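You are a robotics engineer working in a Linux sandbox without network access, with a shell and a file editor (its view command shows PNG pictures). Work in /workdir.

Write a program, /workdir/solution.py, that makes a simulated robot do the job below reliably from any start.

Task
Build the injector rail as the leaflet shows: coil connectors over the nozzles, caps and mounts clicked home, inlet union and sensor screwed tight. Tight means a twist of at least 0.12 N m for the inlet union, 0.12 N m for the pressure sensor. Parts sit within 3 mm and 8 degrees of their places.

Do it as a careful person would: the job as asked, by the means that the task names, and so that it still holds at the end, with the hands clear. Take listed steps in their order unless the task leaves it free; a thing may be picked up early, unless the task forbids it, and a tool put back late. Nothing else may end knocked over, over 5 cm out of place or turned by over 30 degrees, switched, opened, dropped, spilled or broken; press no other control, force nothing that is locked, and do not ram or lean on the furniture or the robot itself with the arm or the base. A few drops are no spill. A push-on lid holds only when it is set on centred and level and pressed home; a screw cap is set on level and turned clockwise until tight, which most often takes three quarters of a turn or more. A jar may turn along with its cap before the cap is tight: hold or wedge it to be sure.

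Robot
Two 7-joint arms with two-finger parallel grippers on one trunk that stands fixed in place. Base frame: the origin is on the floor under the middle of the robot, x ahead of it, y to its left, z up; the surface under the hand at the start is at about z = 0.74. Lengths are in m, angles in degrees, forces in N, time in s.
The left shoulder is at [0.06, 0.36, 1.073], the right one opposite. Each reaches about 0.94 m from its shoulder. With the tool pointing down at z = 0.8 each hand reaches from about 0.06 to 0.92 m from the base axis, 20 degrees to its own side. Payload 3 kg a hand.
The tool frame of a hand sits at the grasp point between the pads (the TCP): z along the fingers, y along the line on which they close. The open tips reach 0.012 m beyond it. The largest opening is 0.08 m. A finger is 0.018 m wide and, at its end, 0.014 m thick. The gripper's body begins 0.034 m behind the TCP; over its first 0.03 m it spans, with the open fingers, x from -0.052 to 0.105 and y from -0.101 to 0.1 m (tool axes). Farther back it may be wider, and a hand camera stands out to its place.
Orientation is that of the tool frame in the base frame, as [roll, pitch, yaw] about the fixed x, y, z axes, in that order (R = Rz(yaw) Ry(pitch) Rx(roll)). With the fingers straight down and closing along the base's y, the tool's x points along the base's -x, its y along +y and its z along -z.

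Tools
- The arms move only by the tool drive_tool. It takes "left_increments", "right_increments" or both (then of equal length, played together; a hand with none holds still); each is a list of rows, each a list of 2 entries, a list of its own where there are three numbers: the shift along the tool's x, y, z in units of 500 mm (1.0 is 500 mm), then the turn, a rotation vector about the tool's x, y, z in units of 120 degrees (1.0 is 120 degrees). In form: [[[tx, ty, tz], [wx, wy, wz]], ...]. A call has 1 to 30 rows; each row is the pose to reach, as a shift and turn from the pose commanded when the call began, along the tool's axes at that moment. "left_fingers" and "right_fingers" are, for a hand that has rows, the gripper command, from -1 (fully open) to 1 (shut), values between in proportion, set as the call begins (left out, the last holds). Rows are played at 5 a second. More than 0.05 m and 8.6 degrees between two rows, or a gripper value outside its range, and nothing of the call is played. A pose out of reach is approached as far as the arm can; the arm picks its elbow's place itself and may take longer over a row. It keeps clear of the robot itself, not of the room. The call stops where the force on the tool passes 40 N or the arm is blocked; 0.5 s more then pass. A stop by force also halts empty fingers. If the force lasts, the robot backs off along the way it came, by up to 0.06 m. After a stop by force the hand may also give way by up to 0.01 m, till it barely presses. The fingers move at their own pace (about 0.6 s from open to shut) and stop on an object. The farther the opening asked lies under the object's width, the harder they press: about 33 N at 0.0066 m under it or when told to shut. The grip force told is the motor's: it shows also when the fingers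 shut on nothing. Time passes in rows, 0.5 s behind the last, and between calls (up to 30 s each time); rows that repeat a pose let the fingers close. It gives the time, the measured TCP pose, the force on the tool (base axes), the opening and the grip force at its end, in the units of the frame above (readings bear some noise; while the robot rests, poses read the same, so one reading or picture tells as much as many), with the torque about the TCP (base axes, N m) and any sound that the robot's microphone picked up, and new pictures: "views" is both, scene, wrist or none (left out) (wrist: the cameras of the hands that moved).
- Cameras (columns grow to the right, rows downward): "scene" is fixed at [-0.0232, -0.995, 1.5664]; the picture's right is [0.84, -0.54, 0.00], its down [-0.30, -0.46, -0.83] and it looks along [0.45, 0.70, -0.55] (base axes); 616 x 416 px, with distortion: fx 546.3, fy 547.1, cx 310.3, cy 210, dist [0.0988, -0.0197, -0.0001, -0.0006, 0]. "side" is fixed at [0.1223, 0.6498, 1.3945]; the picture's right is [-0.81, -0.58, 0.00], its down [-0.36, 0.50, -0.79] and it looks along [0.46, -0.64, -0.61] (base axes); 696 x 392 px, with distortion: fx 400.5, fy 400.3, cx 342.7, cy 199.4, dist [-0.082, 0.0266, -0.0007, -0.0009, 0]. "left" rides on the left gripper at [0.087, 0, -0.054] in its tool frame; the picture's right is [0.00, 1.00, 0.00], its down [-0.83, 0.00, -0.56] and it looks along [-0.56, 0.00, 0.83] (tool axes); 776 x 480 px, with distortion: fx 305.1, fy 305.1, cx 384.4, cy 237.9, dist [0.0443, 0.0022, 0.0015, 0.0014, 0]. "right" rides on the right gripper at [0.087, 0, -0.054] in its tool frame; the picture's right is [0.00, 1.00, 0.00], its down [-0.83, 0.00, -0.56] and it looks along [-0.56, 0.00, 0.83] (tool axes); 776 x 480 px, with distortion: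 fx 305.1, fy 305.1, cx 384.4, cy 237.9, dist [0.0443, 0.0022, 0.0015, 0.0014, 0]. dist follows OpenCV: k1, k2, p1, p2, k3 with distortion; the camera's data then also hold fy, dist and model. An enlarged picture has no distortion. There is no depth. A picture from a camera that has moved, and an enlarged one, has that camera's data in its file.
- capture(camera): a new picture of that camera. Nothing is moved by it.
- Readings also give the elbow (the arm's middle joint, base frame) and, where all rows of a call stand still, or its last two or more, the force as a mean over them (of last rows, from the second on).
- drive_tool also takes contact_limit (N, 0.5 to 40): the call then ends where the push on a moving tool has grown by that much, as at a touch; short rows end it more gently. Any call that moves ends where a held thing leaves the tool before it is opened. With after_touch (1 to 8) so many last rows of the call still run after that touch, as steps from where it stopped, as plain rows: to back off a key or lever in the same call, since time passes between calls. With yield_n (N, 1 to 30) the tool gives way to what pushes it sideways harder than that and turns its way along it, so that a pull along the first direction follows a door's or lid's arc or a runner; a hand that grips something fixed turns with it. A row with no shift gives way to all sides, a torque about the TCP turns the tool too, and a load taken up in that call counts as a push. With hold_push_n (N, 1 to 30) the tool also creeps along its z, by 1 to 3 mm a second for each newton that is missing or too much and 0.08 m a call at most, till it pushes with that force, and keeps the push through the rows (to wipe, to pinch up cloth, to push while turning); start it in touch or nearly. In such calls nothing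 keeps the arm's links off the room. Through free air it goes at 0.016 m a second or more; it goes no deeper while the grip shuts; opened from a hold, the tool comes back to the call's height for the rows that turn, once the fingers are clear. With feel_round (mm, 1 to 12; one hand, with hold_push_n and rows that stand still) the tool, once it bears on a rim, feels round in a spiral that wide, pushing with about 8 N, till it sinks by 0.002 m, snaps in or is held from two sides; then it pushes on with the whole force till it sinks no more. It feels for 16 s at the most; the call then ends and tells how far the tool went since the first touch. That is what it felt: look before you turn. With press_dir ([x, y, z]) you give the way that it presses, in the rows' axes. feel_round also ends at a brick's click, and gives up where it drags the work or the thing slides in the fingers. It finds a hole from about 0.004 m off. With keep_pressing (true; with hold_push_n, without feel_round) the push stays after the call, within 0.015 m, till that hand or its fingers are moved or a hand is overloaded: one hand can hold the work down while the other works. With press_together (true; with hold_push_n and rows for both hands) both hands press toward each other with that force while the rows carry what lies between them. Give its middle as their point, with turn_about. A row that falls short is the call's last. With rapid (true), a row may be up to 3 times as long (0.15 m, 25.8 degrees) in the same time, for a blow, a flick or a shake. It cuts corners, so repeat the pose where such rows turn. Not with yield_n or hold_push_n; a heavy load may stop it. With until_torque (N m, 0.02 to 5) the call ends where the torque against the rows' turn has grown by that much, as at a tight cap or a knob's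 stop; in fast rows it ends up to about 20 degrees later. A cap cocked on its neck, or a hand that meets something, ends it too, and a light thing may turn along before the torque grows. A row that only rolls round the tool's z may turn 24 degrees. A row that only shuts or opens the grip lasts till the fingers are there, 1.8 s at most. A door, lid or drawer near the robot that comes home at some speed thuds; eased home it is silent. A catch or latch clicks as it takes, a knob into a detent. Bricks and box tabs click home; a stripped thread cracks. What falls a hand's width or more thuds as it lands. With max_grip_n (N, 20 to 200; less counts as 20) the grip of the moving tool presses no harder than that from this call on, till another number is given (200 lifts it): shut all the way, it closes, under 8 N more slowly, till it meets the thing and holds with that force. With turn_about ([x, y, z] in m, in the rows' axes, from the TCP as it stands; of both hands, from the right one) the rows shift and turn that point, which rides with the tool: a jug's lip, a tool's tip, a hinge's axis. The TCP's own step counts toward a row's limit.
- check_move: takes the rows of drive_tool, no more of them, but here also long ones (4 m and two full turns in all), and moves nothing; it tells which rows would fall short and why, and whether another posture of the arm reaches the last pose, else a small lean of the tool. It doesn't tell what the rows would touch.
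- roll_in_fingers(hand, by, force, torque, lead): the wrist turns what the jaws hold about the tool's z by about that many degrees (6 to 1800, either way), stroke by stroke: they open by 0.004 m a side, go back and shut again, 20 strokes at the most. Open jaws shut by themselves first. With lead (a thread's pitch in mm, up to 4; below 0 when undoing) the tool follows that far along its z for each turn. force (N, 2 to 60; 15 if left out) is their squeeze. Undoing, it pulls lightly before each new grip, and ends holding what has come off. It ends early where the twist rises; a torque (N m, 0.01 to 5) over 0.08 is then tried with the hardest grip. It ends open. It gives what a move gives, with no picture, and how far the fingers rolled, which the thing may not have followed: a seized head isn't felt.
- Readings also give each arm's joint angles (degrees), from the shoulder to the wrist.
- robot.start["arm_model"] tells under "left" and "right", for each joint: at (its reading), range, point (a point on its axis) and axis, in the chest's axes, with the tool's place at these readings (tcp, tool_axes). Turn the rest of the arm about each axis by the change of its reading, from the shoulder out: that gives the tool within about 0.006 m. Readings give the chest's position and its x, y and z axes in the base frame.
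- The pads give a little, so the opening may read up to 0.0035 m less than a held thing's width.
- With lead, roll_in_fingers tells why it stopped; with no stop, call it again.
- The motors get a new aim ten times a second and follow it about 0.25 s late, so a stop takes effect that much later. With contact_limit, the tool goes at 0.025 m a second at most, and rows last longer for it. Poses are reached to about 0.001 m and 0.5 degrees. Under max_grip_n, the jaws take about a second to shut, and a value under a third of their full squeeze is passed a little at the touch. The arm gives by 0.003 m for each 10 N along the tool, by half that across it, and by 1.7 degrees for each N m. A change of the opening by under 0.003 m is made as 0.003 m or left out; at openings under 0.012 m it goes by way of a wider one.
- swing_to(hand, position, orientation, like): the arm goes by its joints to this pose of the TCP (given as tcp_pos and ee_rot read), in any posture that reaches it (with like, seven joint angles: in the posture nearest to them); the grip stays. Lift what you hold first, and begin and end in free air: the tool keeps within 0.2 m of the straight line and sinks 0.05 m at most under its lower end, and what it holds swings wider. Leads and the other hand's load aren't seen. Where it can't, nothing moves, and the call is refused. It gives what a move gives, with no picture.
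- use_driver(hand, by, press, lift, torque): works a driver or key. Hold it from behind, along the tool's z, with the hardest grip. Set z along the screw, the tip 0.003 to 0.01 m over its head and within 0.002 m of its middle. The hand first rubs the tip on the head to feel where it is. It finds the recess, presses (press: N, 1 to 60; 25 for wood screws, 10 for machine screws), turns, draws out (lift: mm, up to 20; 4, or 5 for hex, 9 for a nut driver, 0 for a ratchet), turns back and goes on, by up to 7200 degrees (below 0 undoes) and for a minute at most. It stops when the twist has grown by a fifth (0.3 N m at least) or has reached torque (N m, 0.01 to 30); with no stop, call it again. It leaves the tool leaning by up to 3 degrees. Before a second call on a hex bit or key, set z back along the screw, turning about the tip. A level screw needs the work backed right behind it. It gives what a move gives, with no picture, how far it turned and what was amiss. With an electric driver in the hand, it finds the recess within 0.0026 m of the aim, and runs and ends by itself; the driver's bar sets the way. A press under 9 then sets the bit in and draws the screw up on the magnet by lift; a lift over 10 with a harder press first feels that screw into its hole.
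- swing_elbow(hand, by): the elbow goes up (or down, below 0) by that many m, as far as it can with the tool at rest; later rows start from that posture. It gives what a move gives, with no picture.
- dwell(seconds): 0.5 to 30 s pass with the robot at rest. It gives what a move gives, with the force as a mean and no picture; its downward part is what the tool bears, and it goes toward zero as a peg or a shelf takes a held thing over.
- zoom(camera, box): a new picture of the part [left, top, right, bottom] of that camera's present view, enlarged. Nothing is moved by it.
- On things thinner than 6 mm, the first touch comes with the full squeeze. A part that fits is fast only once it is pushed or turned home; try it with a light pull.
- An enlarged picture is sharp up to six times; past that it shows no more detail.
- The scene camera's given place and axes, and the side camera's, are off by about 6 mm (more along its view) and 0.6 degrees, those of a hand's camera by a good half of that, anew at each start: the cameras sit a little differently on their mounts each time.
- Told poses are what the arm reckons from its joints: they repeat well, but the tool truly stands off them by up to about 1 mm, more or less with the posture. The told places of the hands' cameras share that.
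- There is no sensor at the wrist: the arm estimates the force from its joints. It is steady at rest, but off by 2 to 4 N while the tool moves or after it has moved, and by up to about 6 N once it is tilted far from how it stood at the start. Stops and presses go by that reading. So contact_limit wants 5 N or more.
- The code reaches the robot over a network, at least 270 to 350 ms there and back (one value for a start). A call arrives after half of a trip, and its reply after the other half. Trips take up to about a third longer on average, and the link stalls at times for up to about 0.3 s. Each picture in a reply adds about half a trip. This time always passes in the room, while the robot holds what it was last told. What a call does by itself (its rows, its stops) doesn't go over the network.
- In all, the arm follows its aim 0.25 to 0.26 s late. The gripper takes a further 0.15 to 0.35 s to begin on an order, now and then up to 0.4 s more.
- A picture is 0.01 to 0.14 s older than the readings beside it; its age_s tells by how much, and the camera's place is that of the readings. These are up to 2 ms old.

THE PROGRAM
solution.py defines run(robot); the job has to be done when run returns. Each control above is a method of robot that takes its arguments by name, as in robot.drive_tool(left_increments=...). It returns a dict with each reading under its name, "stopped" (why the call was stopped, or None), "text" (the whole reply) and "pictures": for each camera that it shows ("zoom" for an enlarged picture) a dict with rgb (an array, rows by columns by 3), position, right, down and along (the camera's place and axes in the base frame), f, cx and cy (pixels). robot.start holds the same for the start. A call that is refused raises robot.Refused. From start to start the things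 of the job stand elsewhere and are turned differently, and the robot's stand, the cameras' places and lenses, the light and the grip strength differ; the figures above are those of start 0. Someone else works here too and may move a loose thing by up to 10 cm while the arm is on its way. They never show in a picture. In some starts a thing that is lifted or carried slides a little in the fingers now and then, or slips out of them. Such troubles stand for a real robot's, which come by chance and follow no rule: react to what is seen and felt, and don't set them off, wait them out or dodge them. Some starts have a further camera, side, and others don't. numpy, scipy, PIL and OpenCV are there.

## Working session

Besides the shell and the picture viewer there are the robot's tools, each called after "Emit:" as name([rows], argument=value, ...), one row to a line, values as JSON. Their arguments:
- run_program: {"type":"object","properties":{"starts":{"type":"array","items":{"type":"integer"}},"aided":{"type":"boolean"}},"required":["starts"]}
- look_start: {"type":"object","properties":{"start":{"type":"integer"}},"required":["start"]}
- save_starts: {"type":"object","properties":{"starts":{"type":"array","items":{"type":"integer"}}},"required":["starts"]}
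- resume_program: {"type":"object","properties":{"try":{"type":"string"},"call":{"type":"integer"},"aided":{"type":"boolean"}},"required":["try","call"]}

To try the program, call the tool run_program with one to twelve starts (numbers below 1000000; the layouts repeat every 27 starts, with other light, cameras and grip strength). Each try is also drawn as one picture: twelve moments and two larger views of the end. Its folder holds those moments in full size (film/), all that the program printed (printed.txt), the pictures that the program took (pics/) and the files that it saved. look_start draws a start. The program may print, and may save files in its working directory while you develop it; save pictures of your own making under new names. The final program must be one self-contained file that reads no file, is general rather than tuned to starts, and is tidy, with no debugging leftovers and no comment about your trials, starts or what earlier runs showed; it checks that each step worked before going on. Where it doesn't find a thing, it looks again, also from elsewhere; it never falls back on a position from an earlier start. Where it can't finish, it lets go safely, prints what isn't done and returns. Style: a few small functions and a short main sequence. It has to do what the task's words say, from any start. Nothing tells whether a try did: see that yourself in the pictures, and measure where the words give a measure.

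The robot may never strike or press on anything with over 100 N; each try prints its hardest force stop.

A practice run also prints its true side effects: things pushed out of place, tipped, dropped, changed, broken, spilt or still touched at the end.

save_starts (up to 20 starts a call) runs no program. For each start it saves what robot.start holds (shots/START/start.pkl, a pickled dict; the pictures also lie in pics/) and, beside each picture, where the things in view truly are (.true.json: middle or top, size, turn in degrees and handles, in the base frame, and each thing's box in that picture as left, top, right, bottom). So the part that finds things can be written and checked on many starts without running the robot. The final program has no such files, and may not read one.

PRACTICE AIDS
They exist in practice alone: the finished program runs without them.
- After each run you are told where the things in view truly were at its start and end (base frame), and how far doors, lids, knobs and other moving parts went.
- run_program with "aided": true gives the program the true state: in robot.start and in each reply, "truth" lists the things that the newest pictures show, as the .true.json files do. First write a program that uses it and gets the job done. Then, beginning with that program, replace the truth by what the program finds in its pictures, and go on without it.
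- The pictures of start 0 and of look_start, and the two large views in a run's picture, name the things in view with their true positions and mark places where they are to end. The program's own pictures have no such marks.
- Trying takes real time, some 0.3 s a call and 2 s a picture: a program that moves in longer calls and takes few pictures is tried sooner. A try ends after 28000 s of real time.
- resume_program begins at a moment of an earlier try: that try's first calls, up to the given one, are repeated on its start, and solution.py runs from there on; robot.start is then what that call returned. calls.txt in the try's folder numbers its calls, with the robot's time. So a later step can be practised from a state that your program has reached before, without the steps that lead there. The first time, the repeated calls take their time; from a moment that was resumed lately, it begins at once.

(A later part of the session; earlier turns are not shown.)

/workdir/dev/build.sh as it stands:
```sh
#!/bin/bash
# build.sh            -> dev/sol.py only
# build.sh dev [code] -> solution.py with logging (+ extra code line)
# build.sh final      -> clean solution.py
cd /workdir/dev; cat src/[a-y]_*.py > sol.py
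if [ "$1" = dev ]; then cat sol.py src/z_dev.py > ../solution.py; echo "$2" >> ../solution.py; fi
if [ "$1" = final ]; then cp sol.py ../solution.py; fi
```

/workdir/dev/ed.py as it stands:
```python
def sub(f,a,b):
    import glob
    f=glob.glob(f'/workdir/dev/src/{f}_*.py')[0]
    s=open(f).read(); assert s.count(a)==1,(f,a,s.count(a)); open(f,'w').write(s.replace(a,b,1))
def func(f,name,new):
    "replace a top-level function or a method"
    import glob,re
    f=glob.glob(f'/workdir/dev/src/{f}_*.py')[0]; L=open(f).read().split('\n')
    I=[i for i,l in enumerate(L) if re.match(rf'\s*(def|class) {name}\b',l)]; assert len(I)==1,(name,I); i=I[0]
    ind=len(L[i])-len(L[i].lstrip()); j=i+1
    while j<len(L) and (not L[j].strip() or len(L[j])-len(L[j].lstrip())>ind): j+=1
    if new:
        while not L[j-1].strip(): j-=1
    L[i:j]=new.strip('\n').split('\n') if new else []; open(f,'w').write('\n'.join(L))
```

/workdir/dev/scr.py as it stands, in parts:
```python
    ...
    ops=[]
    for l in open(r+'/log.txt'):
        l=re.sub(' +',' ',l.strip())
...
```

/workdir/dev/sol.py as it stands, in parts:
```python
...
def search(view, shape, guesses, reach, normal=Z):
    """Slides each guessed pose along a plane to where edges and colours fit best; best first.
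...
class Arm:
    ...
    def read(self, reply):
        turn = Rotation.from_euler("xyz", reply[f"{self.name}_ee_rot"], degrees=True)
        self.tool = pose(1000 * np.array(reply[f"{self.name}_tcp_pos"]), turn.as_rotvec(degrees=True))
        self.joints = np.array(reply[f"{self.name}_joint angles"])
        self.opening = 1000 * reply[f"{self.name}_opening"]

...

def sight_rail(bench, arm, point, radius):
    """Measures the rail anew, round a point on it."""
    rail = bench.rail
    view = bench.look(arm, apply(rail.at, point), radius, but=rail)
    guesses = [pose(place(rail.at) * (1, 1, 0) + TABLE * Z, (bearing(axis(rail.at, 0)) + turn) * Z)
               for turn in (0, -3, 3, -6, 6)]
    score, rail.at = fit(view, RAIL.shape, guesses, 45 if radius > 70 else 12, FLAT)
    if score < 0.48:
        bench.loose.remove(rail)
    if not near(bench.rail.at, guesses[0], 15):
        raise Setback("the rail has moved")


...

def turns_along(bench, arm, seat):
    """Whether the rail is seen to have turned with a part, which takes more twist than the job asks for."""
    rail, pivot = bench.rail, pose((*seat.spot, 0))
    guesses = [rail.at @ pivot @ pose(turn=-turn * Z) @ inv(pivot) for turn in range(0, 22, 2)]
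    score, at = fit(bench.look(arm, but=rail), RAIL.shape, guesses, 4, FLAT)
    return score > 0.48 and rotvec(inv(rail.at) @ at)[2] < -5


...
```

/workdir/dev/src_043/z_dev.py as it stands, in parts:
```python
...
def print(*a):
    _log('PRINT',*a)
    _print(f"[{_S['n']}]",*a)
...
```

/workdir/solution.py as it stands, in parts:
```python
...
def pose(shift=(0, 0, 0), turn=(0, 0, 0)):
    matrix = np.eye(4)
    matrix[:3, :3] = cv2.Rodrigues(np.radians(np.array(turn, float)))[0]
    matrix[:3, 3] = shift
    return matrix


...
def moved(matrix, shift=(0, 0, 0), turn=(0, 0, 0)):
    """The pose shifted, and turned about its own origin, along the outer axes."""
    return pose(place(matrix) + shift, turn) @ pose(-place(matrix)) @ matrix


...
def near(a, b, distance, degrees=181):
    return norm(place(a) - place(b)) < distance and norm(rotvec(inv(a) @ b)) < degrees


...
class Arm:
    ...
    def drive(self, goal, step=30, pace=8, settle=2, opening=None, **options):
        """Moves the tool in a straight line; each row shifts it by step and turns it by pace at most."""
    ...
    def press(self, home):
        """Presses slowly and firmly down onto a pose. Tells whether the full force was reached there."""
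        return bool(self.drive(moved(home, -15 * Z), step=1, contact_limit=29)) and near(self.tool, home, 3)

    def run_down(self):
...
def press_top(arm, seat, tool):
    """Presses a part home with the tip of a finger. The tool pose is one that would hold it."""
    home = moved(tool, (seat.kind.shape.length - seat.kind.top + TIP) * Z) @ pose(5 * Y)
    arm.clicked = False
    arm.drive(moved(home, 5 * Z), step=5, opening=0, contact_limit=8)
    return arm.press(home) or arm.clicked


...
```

Emit:
run_program(starts=[372,381,379,382,383,384,385,386])

```text
start 372: the program ran to its end; ended at 1403 s after 612 calls; force stops 0; side effects: none; picture: runs/046_start372/film.png
truly, at the start (base frame, m): rail body middle [0.459, 0.021, 0.771], turned -175.0 degrees; plunger middle [0.681, 0.169, 0.757], turned 31.0 degrees; injector coil middle [0.612, 0.355, 0.754], turned -109.0 degrees; plunger middle [0.725, 0.024, 0.757], turned 63.0 degrees; injector coil middle [0.643, 0.067, 0.754], turned 63.0 degrees; plunger middle [0.365, -0.181, 0.757], turned 149.0 degrees; injector coil middle [0.434, 0.284, 0.754], turned -58.0 degrees; plunger middle [0.385, -0.126, 0.757], turned 141.0 degrees; injector coil middle [0.589, 0.181, 0.754], turned 87.0 degrees; rubber mount middle [0.477, -0.092, 0.75], turned -151.0 degrees; rubber mount middle [0.616, -0.333, 0.75], turned 22.0 degrees; inlet union middle [0.646, -0.008, 0.749], turned -129.0 degrees; pressure sensor middle [0.539, -0.352, 0.751], turned -93.0 degrees; coil cap middle [0.495, 0.372, 0.748], turned -12.0 degrees; coil cap middle [0.608, 0.258, 0.748], turned -115.0 degrees; coil cap middle [0.708, 0.307, 0.748], turned 164.0 degrees
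truly, at the end (base frame, m): rail body middle [0.456, 0.023, 0.771], turned -176.0 degrees; plunger middle [0.506, 0.038, 0.79], turned 23.0 degrees; injector coil middle [0.505, 0.044, 0.781], turned -176.0 degrees; plunger middle [0.472, 0.036, 0.79], turned 72.0 degrees; injector coil middle [0.472, 0.042, 0.781], turned -177.0 degrees; injector coil middle [0.403, 0.038, 0.781], turned -176.0 degrees; injector coil middle [0.438, 0.039, 0.781], turned -176.0 degrees; rubber mount middle [0.52, -0.008, 0.763], turned -86.0 degrees; rubber mount middle [0.396, -0.016, 0.763], turned -101.0 degrees; inlet union middle [0.551, 0.041, 0.781], turned -101.0 degrees; pressure sensor middle [0.359, 0.028, 0.781], turned -26.0 degrees; coil cap middle [0.472, 0.036, 0.803], turned -82.0 degrees; coil cap middle [0.506, 0.038, 0.803], turned -129.0 degrees; coil cap middle [0.438, 0.034, 0.803], turned 108.0 degrees; coil cap middle [0.404, 0.032, 0.803], turned 178.0 degrees; parts plate middle [0.575, -0.185, 0.747], turned -90.0 degrees
[456] Setback: the left hand did not get hold of the coil.
[611] The rail is built.
[612] END real 1527 cpu 166

start 381: the program ran to its end; ended at 1598 s after 671 calls; force stops 1, the hardest at 61 N; side effects: none; picture: runs/046_start381/film.png
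truly, at the start (base frame, m): rail body middle [0.49, 0.051, 0.771], turned 91.0 degrees; plunger middle [0.721, -0.432, 0.757], turned -158.0 degrees; injector coil middle [0.571, -0.156, 0.754], turned -76.0 degrees; plunger middle [0.676, -0.137, 0.757], turned -179.0 degrees; injector coil middle [0.687, 0.301, 0.754], turned -34.0 degrees; plunger middle [0.803, -0.326, 0.757], turned -86.0 degrees; injector coil middle [0.817, 0.158, 0.754], turned 117.0 degrees; plunger middle [0.779, -0.239, 0.757], turned -60.0 degrees; injector coil middle [0.615, 0.304, 0.754], turned 107.0 degrees; rubber mount middle [0.602, -0.395, 0.75], turned -135.0 degrees; rubber mount middle [0.8, -0.143, 0.75], turned 107.0 degrees; inlet union middle [0.64, -0.004, 0.749], turned -80.0 degrees; pressure sensor middle [0.689, 0.067, 0.751], turned -82.0 degrees; coil cap middle [0.745, 0.011, 0.748], turned 82.0 degrees; coil cap middle [0.635, 0.108, 0.748], turned 6.0 degrees; coil cap middle [0.725, 0.145, 0.748], turned 176.0 degrees
truly, at the end (base frame, m): rail body middle [0.509, 0.049, 0.771], turned 80.0 degrees; injector coil middle [0.523, 0.03, 0.781], turned 79.0 degrees; plunger middle [0.517, 0.031, 0.79], turned -158.0 degrees; injector coil middle [0.516, -0.005, 0.781], turned 79.0 degrees; plunger middle [0.529, 0.098, 0.79], turned -65.0 degrees; injector coil middle [0.529, 0.063, 0.781], turned 80.0 degrees; plunger middle [0.523, 0.064, 0.79], turned -56.0 degrees; injector coil middle [0.535, 0.097, 0.781], turned 80.0 degrees; rubber mount middle [0.485, 0.117, 0.763], turned -15.0 degrees; rubber mount middle [0.462, -0.005, 0.763], turned 165.0 degrees; inlet union middle [0.502, -0.047, 0.781], turned 50.0 degrees; pressure sensor middle [0.537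, 0.142, 0.781], turned 154.0 degrees; coil cap middle [0.529, 0.097, 0.803], turned 82.0 degrees; coil cap middle [0.511, -0.003, 0.803], turned 55.0 degrees; coil cap middle [0.523, 0.064, 0.803], turned -176.0 degrees; coil cap middle [0.517, 0.031, 0.803], turned 70.0 degrees
[264] Setback: the rail has moved.
[473] Setback: the coil slipped out of the left hand.
[556] Setback: the coil slipped out of the left hand.
[585] Setback: the cap slipped out of the left hand.
[670] The rail is built.
[671] END real 1774 cpu 167

start 379: the program ran to its end; ended at 1633 s after 638 calls; force stops 0; side effects: none; picture: runs/046_start379/film.png
truly, at the start (base frame, m): rail body middle [0.548, -0.141, 0.771], turned -153.0 degrees; plunger middle [0.644, -0.26, 0.757], turned -15.0 degrees; injector coil middle [0.706, 0.22, 0.754], turned -138.0 degrees; plunger middle [0.434, -0.289, 0.757], turned 71.0 degrees; injector coil middle [0.772, -0.044, 0.754], turned -35.0 degrees; plunger middle [0.778, -0.287, 0.757], turned -43.0 degrees; injector coil middle [0.626, 0.264, 0.754], turned 146.0 degrees; plunger middle [0.56, -0.423, 0.757], turned -125.0 degrees; injector coil middle [0.705, 0.099, 0.754], turned -127.0 degrees; rubber mount middle [0.815, -0.172, 0.75], turned -133.0 degrees; rubber mount middle [0.471, -0.32, 0.75], turned -80.0 degrees; inlet union middle [0.82, -0.418, 0.749], turned 67.0 degrees; pressure sensor middle [0.713, -0.084, 0.751], turned -73.0 degrees; coil cap middle [0.762, 0.027, 0.748], turned -96.0 degrees; coil cap middle [0.559, 0.009, 0.748], turned 175.0 degrees; coil cap middle [0.499, 0.04, 0.748], turned 28.0 degrees
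truly, at the end (base frame, m): rail body middle [0.552, -0.14, 0.771], turned -160.0 degrees; plunger middle [0.596, -0.111, 0.79], turned -47.0 degrees; injector coil middle [0.562, -0.118, 0.781], turned -161.0 degrees; plunger middle [0.531, -0.134, 0.79], turned 69.0 degrees; injector coil middle [0.498, -0.141, 0.781], turned -160.0 degrees; plunger middle [0.564, -0.123, 0.79], turned -50.0 degrees; injector coil middle [0.594, -0.106, 0.781], turned -161.0 degrees; plunger middle [0.5, -0.146, 0.79], turned -103.0 degrees; injector coil middle [0.53, -0.13, 0.781], turned -160.0 degrees; rubber mount middle [0.506, -0.195, 0.763], turned 78.0 degrees; rubber mount middle [0.622, -0.151, 0.763], turned -70.0 degrees; inlet union middle [0.638, -0.095, 0.781], turned -99.0 degrees; pressure sensor middle [0.458, -0.162, 0.781], turned 133.0 degrees; coil cap middle [0.5, -0.147, 0.803], turned -75.0 degrees; coil cap middle [0.596, -0.111, 0.803], turned 152.0 degrees; coil cap middle [0.564, -0.123, 0.803], turned -14.0 degrees
[636] The rail is built.
[637] END real 1895 cpu 206

start 382: the program ran to its end; ended at 1654 s after 675 calls; force stops 0; side effects: none; picture: runs/046_start382/film.png
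truly, at the start (base frame, m): rail body middle [0.793, 0.102, 0.771], turned -88.0 degrees; plunger middle [0.451, -0.07, 0.757], turned -76.0 degrees; injector coil middle [0.677, 0.179, 0.754], turned 171.0 degrees; plunger middle [0.525, -0.267, 0.757], turned -79.0 degrees; injector coil middle [0.697, 0.473, 0.754], turned -178.0 degrees; plunger middle [0.749, -0.272, 0.757], turned 125.0 degrees; injector coil middle [0.604, 0.56, 0.754], turned -19.0 degrees; plunger middle [0.632, 0.128, 0.757], turned -93.0 degrees; injector coil middle [0.586, 0.189, 0.754], turned 104.0 degrees; rubber mount middle [0.577, -0.078, 0.75], turned -70.0 degrees; rubber mount middle [0.535, 0.018, 0.75], turned -7.0 degrees; inlet union middle [0.63, 0.027, 0.749], turned 106.0 degrees; pressure sensor middle [0.692, 0.091, 0.751], turned -174.0 degrees; coil cap middle [0.786, 0.39, 0.748], turned -154.0 degrees; coil cap middle [0.647, 0.407, 0.748], turned 68.0 degrees; coil cap middle [0.845, 0.372, 0.748], turned 90.0 degrees
truly, at the end (base frame, m): rail body middle [0.752, 0.117, 0.771], turned -101.0 degrees; plunger middle [0.745, 0.136, 0.79], turned -86.0 degrees; injector coil middle [0.726, 0.07, 0.781], turned -101.0 degrees; plunger middle [0.731, 0.069, 0.79], turned -45.0 degrees; injector coil middle [0.732, 0.103, 0.781], turned -101.0 degrees; plunger middle [0.737, 0.103, 0.79], turned 174.0 degrees; injector coil middle [0.745, 0.171, 0.781], turned -101.0 degrees; plunger middle [0.751, 0.17, 0.79], turned -134.0 degrees; injector coil middle [0.739, 0.138, 0.781], turned -101.0 degrees; rubber mount middle [0.775, 0.05, 0.763], turned 128.0 degrees; rubber mount middle [0.799, 0.171, 0.763], turned -10.0 degrees; inlet union middle [0.759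, 0.214, 0.781], turned -56.0 degrees; pressure sensor middle [0.723, 0.025, 0.781], turned -13.0 degrees; coil cap middle [0.738, 0.103, 0.803], turned -167.0 degrees; coil cap middle [0.751, 0.17, 0.803], turned 53.0 degrees; coil cap middle [0.731, 0.069, 0.803], turned 52.0 degrees
[110] Setback: the right hand did not get hold of the rubber mount.
[674] The rail is built.
[675] END real 1838 cpu 166

start 383: the program ran to its end; ended at 1522 s after 633 calls; force stops 0; side effects: none; picture: runs/046_start383/film.png
truly, at the start (base frame, m): rail body middle [0.645, 0.068, 0.771], turned 177.0 degrees; plunger middle [0.584, 0.164, 0.757], turned 159.0 degrees; injector coil middle [0.569, -0.094, 0.754], turned 65.0 degrees; plunger middle [0.359, -0.248, 0.757], turned -7.0 degrees; injector coil middle [0.604, 0.352, 0.754], turned 7.0 degrees; plunger middle [0.54, -0.032, 0.757], turned 18.0 degrees; injector coil middle [0.529, 0.395, 0.754], turned -161.0 degrees; plunger middle [0.458, -0.151, 0.757], turned 117.0 degrees; injector coil middle [0.606, 0.223, 0.754], turned -70.0 degrees; rubber mount middle [0.434, -0.042, 0.75], turned -99.0 degrees; rubber mount middle [0.727, -0.083, 0.75], turned -180.0 degrees; inlet union middle [0.673, -0.276, 0.749], turned -176.0 degrees; pressure sensor middle [0.679, -0.434, 0.751], turned -39.0 degrees; coil cap middle [0.716, 0.361, 0.748], turned -35.0 degrees; coil cap middle [0.544, -0.155, 0.748], turned -10.0 degrees; coil cap middle [0.642, 0.272, 0.748], turned 65.0 degrees
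truly, at the end (base frame, m): rail body middle [0.652, 0.065, 0.771], turned 161.0 degrees; plunger middle [0.704, 0.059, 0.79], turned 170.0 degrees; injector coil middle [0.674, 0.075, 0.781], turned 161.0 degrees; plunger middle [0.607, 0.093, 0.79], turned 97.0 degrees; injector coil middle [0.642, 0.087, 0.781], turned 161.0 degrees; plunger middle [0.672, 0.07, 0.79], turned 15.0 degrees; injector coil middle [0.706, 0.064, 0.781], turned 160.0 degrees; plunger middle [0.639, 0.081, 0.79], turned 127.0 degrees; injector coil middle [0.61, 0.098, 0.781], turned 161.0 degrees; rubber mount middle [0.582, 0.051, 0.763], turned -108.0 degrees; rubber mount middle [0.699, 0.011, 0.763], turned -94.0 degrees; inlet union middle [0.746, 0.044, 0.781], turned -94.0 degrees; pressure sensor middle [0.565, 0.107, 0.781], turned -3.0 degrees; coil cap middle [0.64, 0.081, 0.803], turned -40.0 degrees; coil cap middle [0.607, 0.092, 0.803], turned 89.0 degrees; coil cap middle [0.704, 0.059, 0.803], turned 56.0 degrees
[632] The rail is built.
[633] END real 1678 cpu 151

start 384: the program ran to its end; ended at 1500 s after 602 calls; force stops 1, the hardest at 40 N; side effects: none; picture: runs/046_start384/film.png
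truly, at the start (base frame, m): rail body middle [0.661, 0.09, 0.771], turned -90.0 degrees; plunger middle [0.832, 0.021, 0.757], turned 22.0 degrees; injector coil middle [0.513, 0.042, 0.754], turned -167.0 degrees; plunger middle [0.583, -0.072, 0.757], turned -40.0 degrees; injector coil middle [0.599, 0.27, 0.754], turned 120.0 degrees; plunger middle [0.774, -0.083, 0.757], turned -144.0 degrees; injector coil middle [0.577, 0.338, 0.754], turned 19.0 degrees; plunger middle [0.741, -0.005, 0.757], turned -125.0 degrees; injector coil middle [0.807, 0.435, 0.754], turned -44.0 degrees; rubber mount middle [0.56, -0.021, 0.75], turned -22.0 degrees; rubber mount middle [0.5, -0.354, 0.75], turned 110.0 degrees; inlet union middle [0.773, 0.127, 0.749], turned 93.0 degrees; pressure sensor middle [0.542, -0.101, 0.751], turned 84.0 degrees; coil cap middle [0.562, 0.187, 0.748], turned 113.0 degrees; coil cap middle [0.562, 0.114, 0.748], turned 55.0 degrees; coil cap middle [0.822, 0.094, 0.748], turned 167.0 degrees
truly, at the end (base frame, m): rail body middle [0.664, 0.09, 0.771], turned -89.0 degrees; plunger middle [0.653, 0.039, 0.79], turned 23.0 degrees; injector coil middle [0.646, 0.107, 0.781], turned -90.0 degrees; plunger middle [0.652, 0.141, 0.79], turned -37.0 degrees; injector coil middle [0.647, 0.039, 0.781], turned -89.0 degrees; plunger middle [0.652, 0.073, 0.79], turned -100.0 degrees; injector coil middle [0.646, 0.141, 0.781], turned -90.0 degrees; plunger middle [0.652, 0.107, 0.79], turned -121.0 degrees; injector coil middle [0.647, 0.073, 0.781], turned -90.0 degrees; rubber mount middle [0.7, 0.029, 0.763], turned -14.0 degrees; rubber mount middle [0.698, 0.153, 0.763], turned 1.0 degrees; inlet union middle [0.651, 0.186,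 0.781], turned -38.0 degrees; pressure sensor middle [0.653, -0.006, 0.781], turned 54.0 degrees; coil cap middle [0.651, 0.141, 0.803], turned 85.0 degrees; coil cap middle [0.652, 0.073, 0.803], turned -5.0 degrees; coil cap middle [0.653, 0.039, 0.803], turned 92.0 degrees
[599] The rail is built.
[600] END real 1647 cpu 152

start 385: the program ran to its end; ended at 1675 s after 708 calls; force stops 0; side effects: none; picture: runs/046_start385/film.png
truly, at the start (base frame, m): rail body middle [0.445, 0.064, 0.771], turned 44.0 degrees; plunger middle [0.546, -0.086, 0.757], turned -134.0 degrees; injector coil middle [0.542, 0.251, 0.754], turned -135.0 degrees; plunger middle [0.711, -0.322, 0.757], turned 23.0 degrees; injector coil middle [0.559, 0.581, 0.754], turned 120.0 degrees; plunger middle [0.718, 0.021, 0.757], turned -108.0 degrees; injector coil middle [0.689, 0.506, 0.754], turned 24.0 degrees; plunger middle [0.409, -0.291, 0.757], turned -175.0 degrees; injector coil middle [0.707, 0.203, 0.754], turned -123.0 degrees; rubber mount middle [0.473, -0.24, 0.75], turned -138.0 degrees; rubber mount middle [0.71, -0.097, 0.75], turned 114.0 degrees; inlet union middle [0.609, -0.007, 0.749], turned 103.0 degrees; pressure sensor middle [0.638, 0.055, 0.751], turned -171.0 degrees; coil cap middle [0.526, 0.352, 0.748], turned -97.0 degrees; coil cap middle [0.456, 0.466, 0.748], turned -160.0 degrees; coil cap middle [0.743, 0.062, 0.748], turned -122.0 degrees
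truly, at the end (base frame, m): rail body middle [0.462, 0.049, 0.771], turned 24.0 degrees; plunger middle [0.514, 0.059, 0.79], turned -154.0 degrees; injector coil middle [0.486, 0.04, 0.781], turned 24.0 degrees; plunger middle [0.42, 0.017, 0.79], turned 46.0 degrees; injector coil middle [0.454, 0.026, 0.781], turned 24.0 degrees; plunger middle [0.483, 0.045, 0.79], turned -144.0 degrees; injector coil middle [0.423, 0.011, 0.781], turned 23.0 degrees; injector coil middle [0.516, 0.053, 0.781], turned 24.0 degrees; rubber mount middle [0.391, 0.055, 0.763], turned -65.0 degrees; rubber mount middle [0.504, 0.106, 0.763], turned -80.0 degrees; inlet union middle [0.38, -0.002, 0.781], turned 70.0 degrees; pressure sensor middle [0.554, 0.078, 0.781], turned 159.0 degrees; coil cap middle [0.421, 0.017, 0.803], turned -119.0 degrees; coil cap middle [0.483, 0.045, 0.803], turned -166.0 degrees; coil cap middle [0.514, 0.059, 0.803], turned -125.0 degrees; coil cap middle [0.452, 0.031, 0.803], turned 156.0 degrees
[293] Setback: the rail is not where it was.
[707] The rail is built.
[708] END real 1849 cpu 214

start 386: the program ran to its end; ended at 1490 s after 636 calls; force stops 0; side effects: none; picture: runs/046_start386/film.png
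truly, at the start (base frame, m): rail body middle [0.594, 0.114, 0.771], turned -88.0 degrees; plunger middle [0.507, 0.089, 0.757], turned -24.0 degrees; injector coil middle [0.423, 0.051, 0.754], turned -123.0 degrees; plunger middle [0.445, -0.137, 0.757], turned 51.0 degrees; injector coil middle [0.542, 0.464, 0.754], turned 99.0 degrees; plunger middle [0.363, -0.014, 0.757], turned -57.0 degrees; injector coil middle [0.419, 0.155, 0.754], turned 139.0 degrees; plunger middle [0.694, -0.135, 0.757], turned -132.0 degrees; injector coil middle [0.663, 0.398, 0.754], turned -138.0 degrees; rubber mount middle [0.738, -0.13, 0.75], turned 98.0 degrees; rubber mount middle [0.761, 0.064, 0.75], turned 31.0 degrees; inlet union middle [0.771, -0.006, 0.749], turned -106.0 degrees; pressure sensor middle [0.682, 0.113, 0.751], turned -3.0 degrees; coil cap middle [0.481, 0.276, 0.748], turned -12.0 degrees; coil cap middle [0.398, 0.362, 0.748], turned 144.0 degrees; coil cap middle [0.721, 0.172, 0.748], turned 161.0 degrees
truly, at the end (base frame, m): rail body middle [0.597, 0.112, 0.771], turned -88.0 degrees; plunger middle [0.584, 0.164, 0.79], turned -37.0 degrees; injector coil middle [0.578, 0.164, 0.781], turned -88.0 degrees; plunger middle [0.587, 0.061, 0.79], turned 56.0 degrees; injector coil middle [0.58, 0.095, 0.781], turned -88.0 degrees; plunger middle [0.585, 0.129, 0.79], turned -39.0 degrees; injector coil middle [0.581, 0.06, 0.781], turned -88.0 degrees; plunger middle [0.586, 0.095, 0.79], turned -85.0 degrees; injector coil middle [0.579, 0.129, 0.781], turned -88.0 degrees; rubber mount middle [0.63, 0.175, 0.763], turned 17.0 degrees; rubber mount middle [0.634, 0.052, 0.763], turned -17.0 degrees; inlet union middle [0.583, 0.208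, 0.781], turned -44.0 degrees; pressure sensor middle [0.588, 0.016, 0.781], turned 152.0 degrees; coil cap middle [0.585, 0.129, 0.803], turned -14.0 degrees; coil cap middle [0.587, 0.061, 0.803], turned 145.0 degrees; coil cap middle [0.586, 0.095, 0.803], turned 123.0 degrees
[633] The rail is built.
[634] END real 1671 cpu 164
```

```bash
cd /workdir/dev; cat > ta.py <<'E'
"ta.py runs: strokes with the rail turn seen after each"
import sys,re
for d in sys.argv[1:]:
    out=''; tw=False
    for l in open(d+'/log.txt'):
        if 'TIGHTEN' in l: out+='\n'+d[-3:]+' '+l.split()[4][:3]+':'
        if 'TWIST' in l: tw=True; out+=' %s:%.0f'%(l.split()[-2],float(l.split()[-1]))
        if 'turns_along' in l or (tw and 'sight_rail' in l):
            n=[float(x) for x in re.findall(r'-?\d+\.\d*',l)]
            out+=('(%.2f %.0f)' if 'along' in l else ' END(%.2f %.0f)')%(n[0],-n[-1])
            tw='along' in l
    print(out.replace('(0.','(.'),end='')
E
python ta.py ../runs/046_*; echo; grep -h -B4 "passed its limit" ../runs/046_start381/log.txt ../runs/046_start384/log.txt ../runs/045_start381/log.txt | tr -s ' ' | cut -c1-190
```

```text
372 inl: 0:15(.77 0) 0:15(.75 1) 0:15(.76 0) 0:15(.73 0) 0:15(.64 0) 0:15(.76 0) 0:15(.76 0) 0:15(.71 0) 0:15(.64 0) 0:12(.73 0) 1:1(.74 1) 1:1(.74 1) 1:0 END(.75 2)
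372 pre: 0:15(.70 0) 0:15(.72 0) 0:15(.78 0) 0:15(.74 0) 0:15(.71 0) 0:15(.72 0) 0:15(.78 0) 0:13(.73 0) 1:1(.74 0) 1:0(.74 0) 1:0 END(.67 -0)
379 inl: 0:15(.76 0) 0:15(.79 -0) 0:15(.75 0) 0:15(.71 0) 0:15(.64 1) 0:15(.77 0) 0:13(.76 0) 1:2(.74 1) 3:15 END(.67 3)
379 pre: 0:15(.62 0) 0:15(.54 0) 0:15(.61 0) 0:15(.62 0) 0:15(.57 0) 0:14(.58 0) 0:15(.60 0) 0:7(.65 -0) 0:15(.64 0) 1:3(.66 0) 1:1(.63 0) 1:2 END(.67 0)
381 inl: 0:15(.67 0) 0:15(.68 0) 0:15(.67 0) 0:15(.62 0) 0:15(.66 0) 0:15(.68 0) 0:15(.66 0) 0:11(.61 0) 0:15(.64 0) 1:3(.64 2) 1:3(.62 4) 3:15 END(.60 11)
381 pre: 0:15(.56 0) 0:15(.55 0) 0:15(.63 0) 0:15(.59 0) 0:14(.60 0) 0:15(.58 0) 0:15(.61 0) 1:2(.61 0) 1:1(.58 -0) 1:2 END(.71 0)
382 inl: 0:15(.56 1) 0:15(.61 0) 0:15(.62 0) 0:15(.60 0) 0:15(.69 0) 0:15(.66 0) 0:15(.61 0) 0:14(.60 0) 3:7 END(.66 0)
382 pre: 0:15(.70 -0) 0:15(.73 -1) 0:15(.79 -0) 0:15(.75 -0) 0:15(.73 -0) 0:15(.73 -0) 0:15(.80 -0) 0:10(.75 0) 1:3(.76 0) 0:6(.75 0) 0:6(.61 0) 0:15(.72 0) 0:4(.74 0) 1:2(.75 0) 0:14(.79 0) 0:11(.74 1) END(.60 1)
382 pre: 0:5(.62 -0) 0:7(.69 -0) 1:1 END(.60 -0)
383 inl: 0:15(.74 0) 0:15(.76 0) 0:15(.77 0) 0:15(.72 0) 0:15(.75 -0) 0:15(.76 -0) 0:14(.76 -0) 0:13(.73 1) 1:0(.73 1) 1:2(.74 2) 3:15 END(.66 3)
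383 pre: 0:15(.54 -0) 0:14(.52 -0) 0:15(.53 0) 0:15(.60 0) 0:15(.53 -0) 0:15(.55 1) 0:4(.58 1) 0:14(.56 0) 0:8(.59 0) 0:5(.56 0) 1:2(.61 1) 1:3(.59 0) 0:7(.57 0) 1:1 END(.63 0)
384 inl: 0:15(.57 1) 0:15(.60 0) 0:15(.61 0) 0:15(.61 0) 0:15(.58 0) 0:12(.62 0) 0:8(.55 0) 0:14(.61 0) 1:3(.60 1) 1:0(.61 1) 1:0 END(.65 1)
384 pre: 0:15(.68 -0) 0:15(.70 -0) 0:15(.74 -0) 0:15(.74 0) 0:15(.74 0) 0:15(.69 -0) 0:14(.77 1) 1:1(.75 1) 1:1(.74 1) 1:2 END(.60 1)
385 inl: 0:15(.53 0) 0:15(.58 -0) 0:15(.55 0) 0:15(.61 0) 0:15(.67 0) 0:15(.58 -0) 0:15(.58 0) 0:15(.61 0) 0:15(.69 0) 0:15(.61 0) 0:15(.58 -0) 0:15(.60 0) 0:15(.70 -0) 0:15(.60 -0) 0:12(.58 1) 0:12(.59 0) END(.63 -0)
385 inl: 0:15(.53 16) END(.43 11)
385 pre: 0:6(.57 0) 0:12(.54 0) 0:15(.64 0) 0:15(.62 0) 0:15(.64 0) 0:15(.55 0) 0:15(.61 0) 0:15(.63 0) 0:7(.68 1) 1:0(.69 1) 1:1(.67 2) 1:1 END(.71 2)
386 inl: 0:15(.61 0) 0:15(.67 0) 0:15(.62 0) 0:15(.63 0) 0:15(.71 -0) 0:15(.67 0) 0:14(.63 1) 0:8(.62 -0) 1:3(.62 0) 1:2(.62 -0) 1:0 END(.67 0)
386 pre: 0:15(.64 -0) 0:14(.62 -0) 0:15(.63 -0) 0:15(.63 0) 0:15(.60 -0) 0:14(.56 0) 0:14(.62 1) 1:3(.61 0) 0:5(.63 0) 0:8(.61 1) 1:1(.61 0) 1:3 END(.67 1)
[665 1585s] < drive_tool left [529.5 96.5 73.7] F [-3.2, -1.1, 9.6] op 20.9 34.9 ['the left tool went since the first touch: [0.0001, 0.0003, -0.0003]']
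[665 1585s] depth 5.3 xy [ 51. -12.3]
[665 1585s] FASTEN left cap(51, -11.5)
[665 1585s] depth 5.3 xy [ 51. -12.3]
[666 1590s] < drive_tool left [529. 96.4 67.5] F [-0.4, -0.2, -0.7] op 20.9 35.4 ['heard: snap', 'stopped in row 18 (left hand): the force on the tool passed its limit at 61 N (the readings 
--
[397 1014s] fit check_grip 0.73 [ 0. -0.1 -0. ] [-0. 0. 0.]
[398 1014s] fit sight_rail 0.63 [ 0.7 -0.6 0.3] [-0.2 -0. 0. ]
[400 1020s] < drive_tool left [653.5 102.5 91.4] F [0.5, 0.2, 0.1] op 8.7 37.0 ['stopped in row 8 (left hand): touch']
[400 1020s] depth 0.5 xy [-17.1 -11.7]
[401 1032s] < drive_tool left [652.6 107.5 75.6] F [-0.5, -1.2, -3.2] op 9.0 37.7 ['the left tool went since the first touch: [-0.0008, 0.0047, 0.0]', 'stopped in row 3 (left hand): the forc
--
[652 1537s] fit sight_rail 0.62 [ 0.1 -0. -0.5] [-0.1 -0.1 -0.1]
[654 1543s] depth 4.8 xy [ 17.7 -12. ]
[654 1543s] FASTEN left cap(17, -11.5)
[654 1543s] depth 4.8 xy [ 17.7 -12. ]
[655 1547s] < drive_tool left [531. 65.4 67.4] F [-0.5, 0.4, 1.6] op 20.9 35.1 ['heard: snap', 'stopped in row 15 (left hand): the force on the tool passed its limit at 50 N (the readings ar
--
[674 1600s] < drive_tool left [540. 98. 73.4] F [-0.9, 1.0, 8.8] op 20.9 34.9 ['the left tool went since the first touch: [0.0002, -0.0002, -0.0001]']
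[674 1600s] depth 5.5 xy [ 51. -12.3]
[674 1600s] FASTEN left cap(51, -11.5)
[674 1600s] depth 5.5 xy [ 51. -12.3]
[675 1604s] < drive_tool left [540.3 98. 67.4] F [-2.5, -1.2, 0.5] op 20.9 35.1 ['heard: snap', 'stopped in row 17 (left hand): the force on the tool passed its limit at 50 N (the readings a
```

```bash
cd /workdir/dev; cat > pr.py <<'E'
"pr.py runs: presses"
import sys,re
for d in sys.argv[1:]:
    L=open(d+'/log.txt').read().split('\n'); out=[]; g=''
    for i,l in enumerate(L):
        if re.search('FASTEN .*(cap|mount)',l) or 'PRESS_TOP' in l:
            pre='t' if 'touch\']' in L[i-2] else 'f' if 'first touch' in L[i-2] else '-'
            s=('TOP' if 'TOP' in l else '')+('c' if 'cap' in l else 'm')+pre
            for m in L[i+1:i+5]:
                if re.search('[A-Z]{4}',m): break
                if 'drive_tool' in m:
                    n=re.findall(r'-?\d+\.\d*',m); g=n[7]
                    r=re.search(r'row (\d+)',m)
                    s+=('S' if 'snap' in m else 'x')+'r'+(r.group(1) if r else '?')+'z%.0f'%float(n[2])+('!' if 'passed' in m else '')
            out.append(s)
    print(d[-3:],g,*out)
E
python pr.py ../runs/04[0256]_*
```

```text
336 30.1 m-Sr?z31 mtSr16z33 cfSr17z71 cfSr17z71 cfSr?z69 cfSr17z71
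337 29.2 m-Sr17z34 m-Sr16z34 ctxr17z70 cfSr?z68 ctSr18z70 cfSr?z70
338 34.7 m-Sr?z34 m-Sr?z34 ctSr?z72 ctSr?z72 cfSr?z73 cfSr?z72
339 37.1 mfSr14z34 mtSr?z33 c-Sr16z71 cfSr?z70 c-Sr?z71 cfSr?z70
340 29.3 m-Sr?z31 m-Sr?z30 cfSr?z68 ctSr?z68 cfSr?z68 cfSr?z68
341 24.8 mfSr?z30 mtSr13z35
342 29.0 m-Sr?z30 m-Sr?z34
343 36.7 mtSr14z33 mtSr13z33 cfSr18z70 c-Sr16z71 cfSr15z70 cfSr15z72
344 37.5 m-Sr?z34 m-Sr?z34 ctSr18z72 c-Sr?z70 cfSr?z73 c-Sr?z70
345 27.9 mtSr15z34 mtSr11z34 cfxr17z70 ctSr18z70 ctSr16z71 ctSr?z67
346 30.1 m-Sr19z35 mfSr?z30 cfSr?z67 ctSr?z69 cfSr?z68 cfSr17z68!
347 33.4 mtSr17z33 mtSr16z34 c-Sr?z70 ctSr19z70 cfSr18z70 ctSr18z70
348 26.4 m-Sr?z30 mtSr?z32 cfSr?z68 ctSr?z68 ctSr18z71 c-Sr18z69
349 38.7 m-Sr15z34 mfSr19z32 cfSr15z71 cfSr16z72 cfSr16z73 cfSr16z73
350 37.2 mtSr18z33 mtSr15z34 cfSr?z71 cfSr17z71 cfSr?z68 ctSr17z71
351 41.6 m-Sr?z32 m-Sr?z31 c-Sr17z70 cfSr17z73 c-Sr?z70 cfSr17z73
352 23.8 m-Sr?z31 mtSr17z30 c-Sr?z67 ctSr17z71 c-Sr?z67 cfSr?z69
353 30.8 mtSr12z34 mtSr16z34 cfSr?z68 ctSr18z70 ctSr17z70 cfSr?z68
354 28.7 mtSr17z30 mtSr14z34 ctSr17z70 cfSr?z68 cfSr?z68 cfSr?z69
355 31.8 m-Sr?z34 m-Sr?z34 c-Sr?z67 ctSr17z70 cfSr?z67 cfSr19z73
356 32.0 mfSr?z31 mtSr17z31 c-Sr?z70 c-Sr?z70 cfSr?z67 c-Sr?z71
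357 43.5 mtSr18z33 m-Sr17z33 ctSr16z74 ctSr15z72 cfSr?z70 c-Sr?z70
358 41.3 mfxr14z32 mtSr15z32 ctSr17z71 c-Sr13z71 c-Sr16z70 cfSr18z68
359 40.8 m-Sr17z34 m-Sr16z34 cfSr16z73 cfSr17z71 cfSr15z72 cfSr18z69
362 27.2 mfSr?z30 mtSr18z33 cfSr17z69 cfSr?z69 cfSr?z70 c-Sr?z69
364 30.7 mtSr?z32 m-Sr16z34 cfSr17z71 cfSr?z68 cfSr18z67! cfSr17z71
372 41.4 mfSr14z35 mfSr16z32 cfSr16z71 cfSr14z73 cfSr14z73 ctSr14z73
373 35.5 m-Sr16z34 m-Sr16z34 ctSr16z73 cfSr18z73 cfSr18z73 c-Sr?z72
374 28.3 m-Sr18z34 mtSr18z31 cfSr?z67 cfSr?z67 cfSr18z68 cf
375 40.5 m-Sr?z34 mtSr17z34 ctSr19z71 c-Sr?z70 c-Sr?z70 ctSr?z69
376 42.5 mtSr10z34 m-Sr14z33 ctSr14z71 ctSr15z72 c-Sr18z70 c-Sr?z70
377 40.7 mtSr17z34 mfSr15z33 c-Sr16z73 ctSr15z72 cfSr15z72 cfSr17z70!
378 24.7 m-Sr17z34 m-Sr?z30 c-xr18z70 cfSr?z67 cfSr?z67 cfSr?z68
379 33.2 m-Sr?z35 mtSr19z30 cfSr?z67 cfSr18z71 cfSr16z70 cfSr17z70
380 28.8 mtSr16z35 mtSr15z34 ctSr19z69 cfSr?z67 cfSr15z71 cfSr?z68
381 35.1 mtSr15z32 mtSr13z34 cfSr18z71 cfSr19z67 c-Sr15z67! cfSr17z67!
372 41.2 mtSr14z35 mtSr11z34 ctSr15z73 ctSr14z73 ctSr14z72 cfxr13z73
379 33.1 m-Sr?z34 mtSr14z34 ctSr18z70 ctSr17z71 cfSr16z70 cfSr18z69
381 35.4 mtSr18z30 mtSr?z30 ct cfSr?z67 ctSr16z71 cfSr18z68!
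382 30.0 m-Sr?z30 mfSr?z30 c-Sr?z67 cfSr?z67 cfSr18z70 cfSr?z71
383 38.1 m-Sr?z30 m-Sr15z34 c-Sr?z70 c-Sr?z69 cfSr?z67 c-Sr?z70
384 37.0 mtSr16z34 m-Sr16z34 c-Sr18z71 cfSr17z71 cfSr15z72 c-Sr18z71
385 45.5 mtxr13z35 mtSr14z34 cfSr15z72 cfSr14z72 cfSr14z72 cfSr16z71
386 43.9 mtSr13z33 mtSr?z33 cfSr16z70 cfSr17z70 c-Sr16z70 ctSr16z72
```

```bash
cd /workdir/dev; for r in 040_start337 040_start345 042_start358 045_start378 046_start372 046_start385; do grep -A2 -E "FASTEN .*(cap|mount)" ../runs/$r/log.txt | grep drive_tool | grep -v snap | head -1 | while read l; do n=$(echo $l | sed -E 's/\[([0-9]+).*/\1/'); echo == $r; ./lg $r $((n-2)) $((n+3)) "depth|fit" | cut -c1-170; done; done; grep -A3 -B3 "FASTEN left cap(51" ../runs/045_start374/log.txt | tr -s ' '| cut -c1-200; ./lg 046_start381 580 600 "identify|missing" | cut -c1-200
```

```text
== 040_start337
[595 1450s] < drive_tool left [612.7 110.3 72.4] F [2.1, -1.1, -2.3] op 20.9 29.3 ['heard: snap', 'stopped in row 11 (left hand): touch']
[595 1450s] FASTEN left cap(-51, -11.5)
[596 1454s] < drive_tool left [613.2 109.6 70.5] F [0.7, 1.2, -2.7] op 20.7 28.8 ['stopped in row 17 (left hand): touch']
[598 1458s] INSPECT cap(-51, -11.5)
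== 040_start345
[516 1252s] < drive_tool left [508.4 38.5 79.1] F [0.2, -0.1, 1.4] op 21.0 27.9 ['stopped in row 8 (left hand): touch']
[517 1255s] < drive_tool left [508.1 39. 73.1] F [2.8, 0.0, 1.8] op 21.0 27.8 ['the left tool went since the first touch: [-0.0002, 0.0006, -0.0061]', 'heard: snap', 'sto
[517 1255s] FASTEN left cap(-51, -11.5)
[518 1259s] < drive_tool left [508.4 39.3 70.3] F [1.4, -0.1, 0.8] op 20.8 28.0 ['stopped in row 17 (left hand): touch']
[520 1263s] INSPECT cap(-51, -11.5)
== 042_start358
[90 161s] < drive_tool left [376.5 44.3 39.7] F [1.6, -1.9, -1.0] op 18.9 40.9 ['stopped in row 7 (left hand): touch']
[91 164s] < drive_tool left [375.9 45.5 33.3] F [0.2, 0.1, 1.3] op 18.9 41.5 ['the left tool went since the first touch: [-0.0007, 0.001, -0.0062]', 'heard: snap', 'stopp
[91 164s] FASTEN left rubber mount(-62, 35.6)
[92 168s] < drive_tool left [376.1 45.3 31.6] F [-0.5, 0.5, 1.0] op 18.9 41.0 ['stopped in row 14 (left hand): touch']
[94 171s] INSPECT rubber mount(-62, 35.6)
== 045_start378
[612 1397s] < drive_tool left [603.3 34. 74.2] F [-2.3, 2.3, 7.1] op 20.7 25.5 ['heard: snap']
[612 1397s] FASTEN left cap(-51, -11.5)
[613 1402s] < drive_tool left [603.5 33. 70. ] F [-3.9, 2.0, 4.4] op 20.8 25.3 ['stopped in row 18 (left hand): touch']
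[615 1406s] INSPECT cap(-51, -11.5)
== 046_start372
[605 1389s] < drive_tool left [405.8 31. 79.1] F [1.1, -0.1, 1.0] op 20.7 41.0 ['stopped in row 8 (left hand): touch']
[606 1391s] < drive_tool left [405.1 31.2 73.1] F [2.2, -0.4, 0.4] op 20.7 40.6 ['the left tool went since the first touch: [-0.0006, 0.0003, -0.0061]', 'heard: snap', 's
[606 1391s] FASTEN left cap(51, -11.5)
[607 1395s] < drive_tool left [405.1 31.5 73. ] F [1.5, 1.3, 1.6] op 20.7 41.2 ['stopped in row 13 (left hand): touch']
[609 1398s] INSPECT cap(51, -11.5)
== 046_start385
[84 154s] < drive_tool left [375.4 46.3 34.8] F [2.0, 1.0, -1.4] op 18.4 45.5 ['heard: snap', 'stopped in row 9 (left hand): touch']
[84 154s] FASTEN left rubber mount(-62, 35.6)
[85 157s] < drive_tool left [375.3 46.1 34.6] F [1.2, 1.2, -0.6] op 18.4 44.9 ['stopped in row 13 (left hand): touch']
[87 161s] INSPECT rubber mount(-62, 35.6)
[584 1388s] < drive_tool left [666.9 217.7 17.1] F [-1.8, 0.7, -0.1] op 20.9 35.0 []
[585 1390s] < drive_tool left [667.1 217.6 87.7] F [0.2, -0.2, 0.1] op 0.0 26.7 ['stopped in row 4 (left hand): the held thing left the tool; the commanded pose is now the measured one']
[585 1390s] PRINT Setback: the cap slipped out of the left hand.
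[585 1390s] LOOK_ROUND cap
[586 1392s] SCAN left [667. 217.3 135. ] y-105 p-0
[589 1392s] PICK cap@[635.3 107.9 8.4] t0 h0 left [635.3 107.9 17.4] y-150 p0 31.95
[595 1410s] < drive_tool left [634.5 108.1 17. ] F [-0.2, -0.2, 1.1] op 21.2 35.1 []
[596 1412s] INSERT left cap(-51, -11.5)
[598 1415s] fit check_grip 0.78 [ 1.8 0.1 -1.2] [ 0.1 0.8 -0. ]
[599 1415s] fit sight_rail 0.68 [ 0.1 0.2 -0.2] [-0. -0.1 -0.3]
```

```bash
cd /workdir/dev; cat > e_047.py <<'E'
from ed import *
sub('d','''        """Presses slowly and firmly down onto a pose. Tells whether the full force was reached there."""
        return bool(self.drive(moved(home, -15 * Z), step=1, contact_limit=29)) and near(self.tool, home, 3)
''','''        """Presses slowly down onto a pose, harder if nothing clicks. Tells whether it clicked or bore firmly there."""
        for force in 15, 29:
            stopped = self.drive(moved(home, -15 * Z), step=1, contact_limit=force)
            if self.clicked:
                return True
        return bool(stopped) and near(self.tool, home, 3)
''')
sub('g','''    return arm.press(home) or arm.clicked
''','''    return arm.press(home)
''')
E
python e_047.py; ./build.sh final; python -c "import ast;ast.parse(open('/workdir/solution.py').read())"; cp ../solution.py final_047.py; diff final_043.py final_047.py | wc -l
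```

```text
32
```

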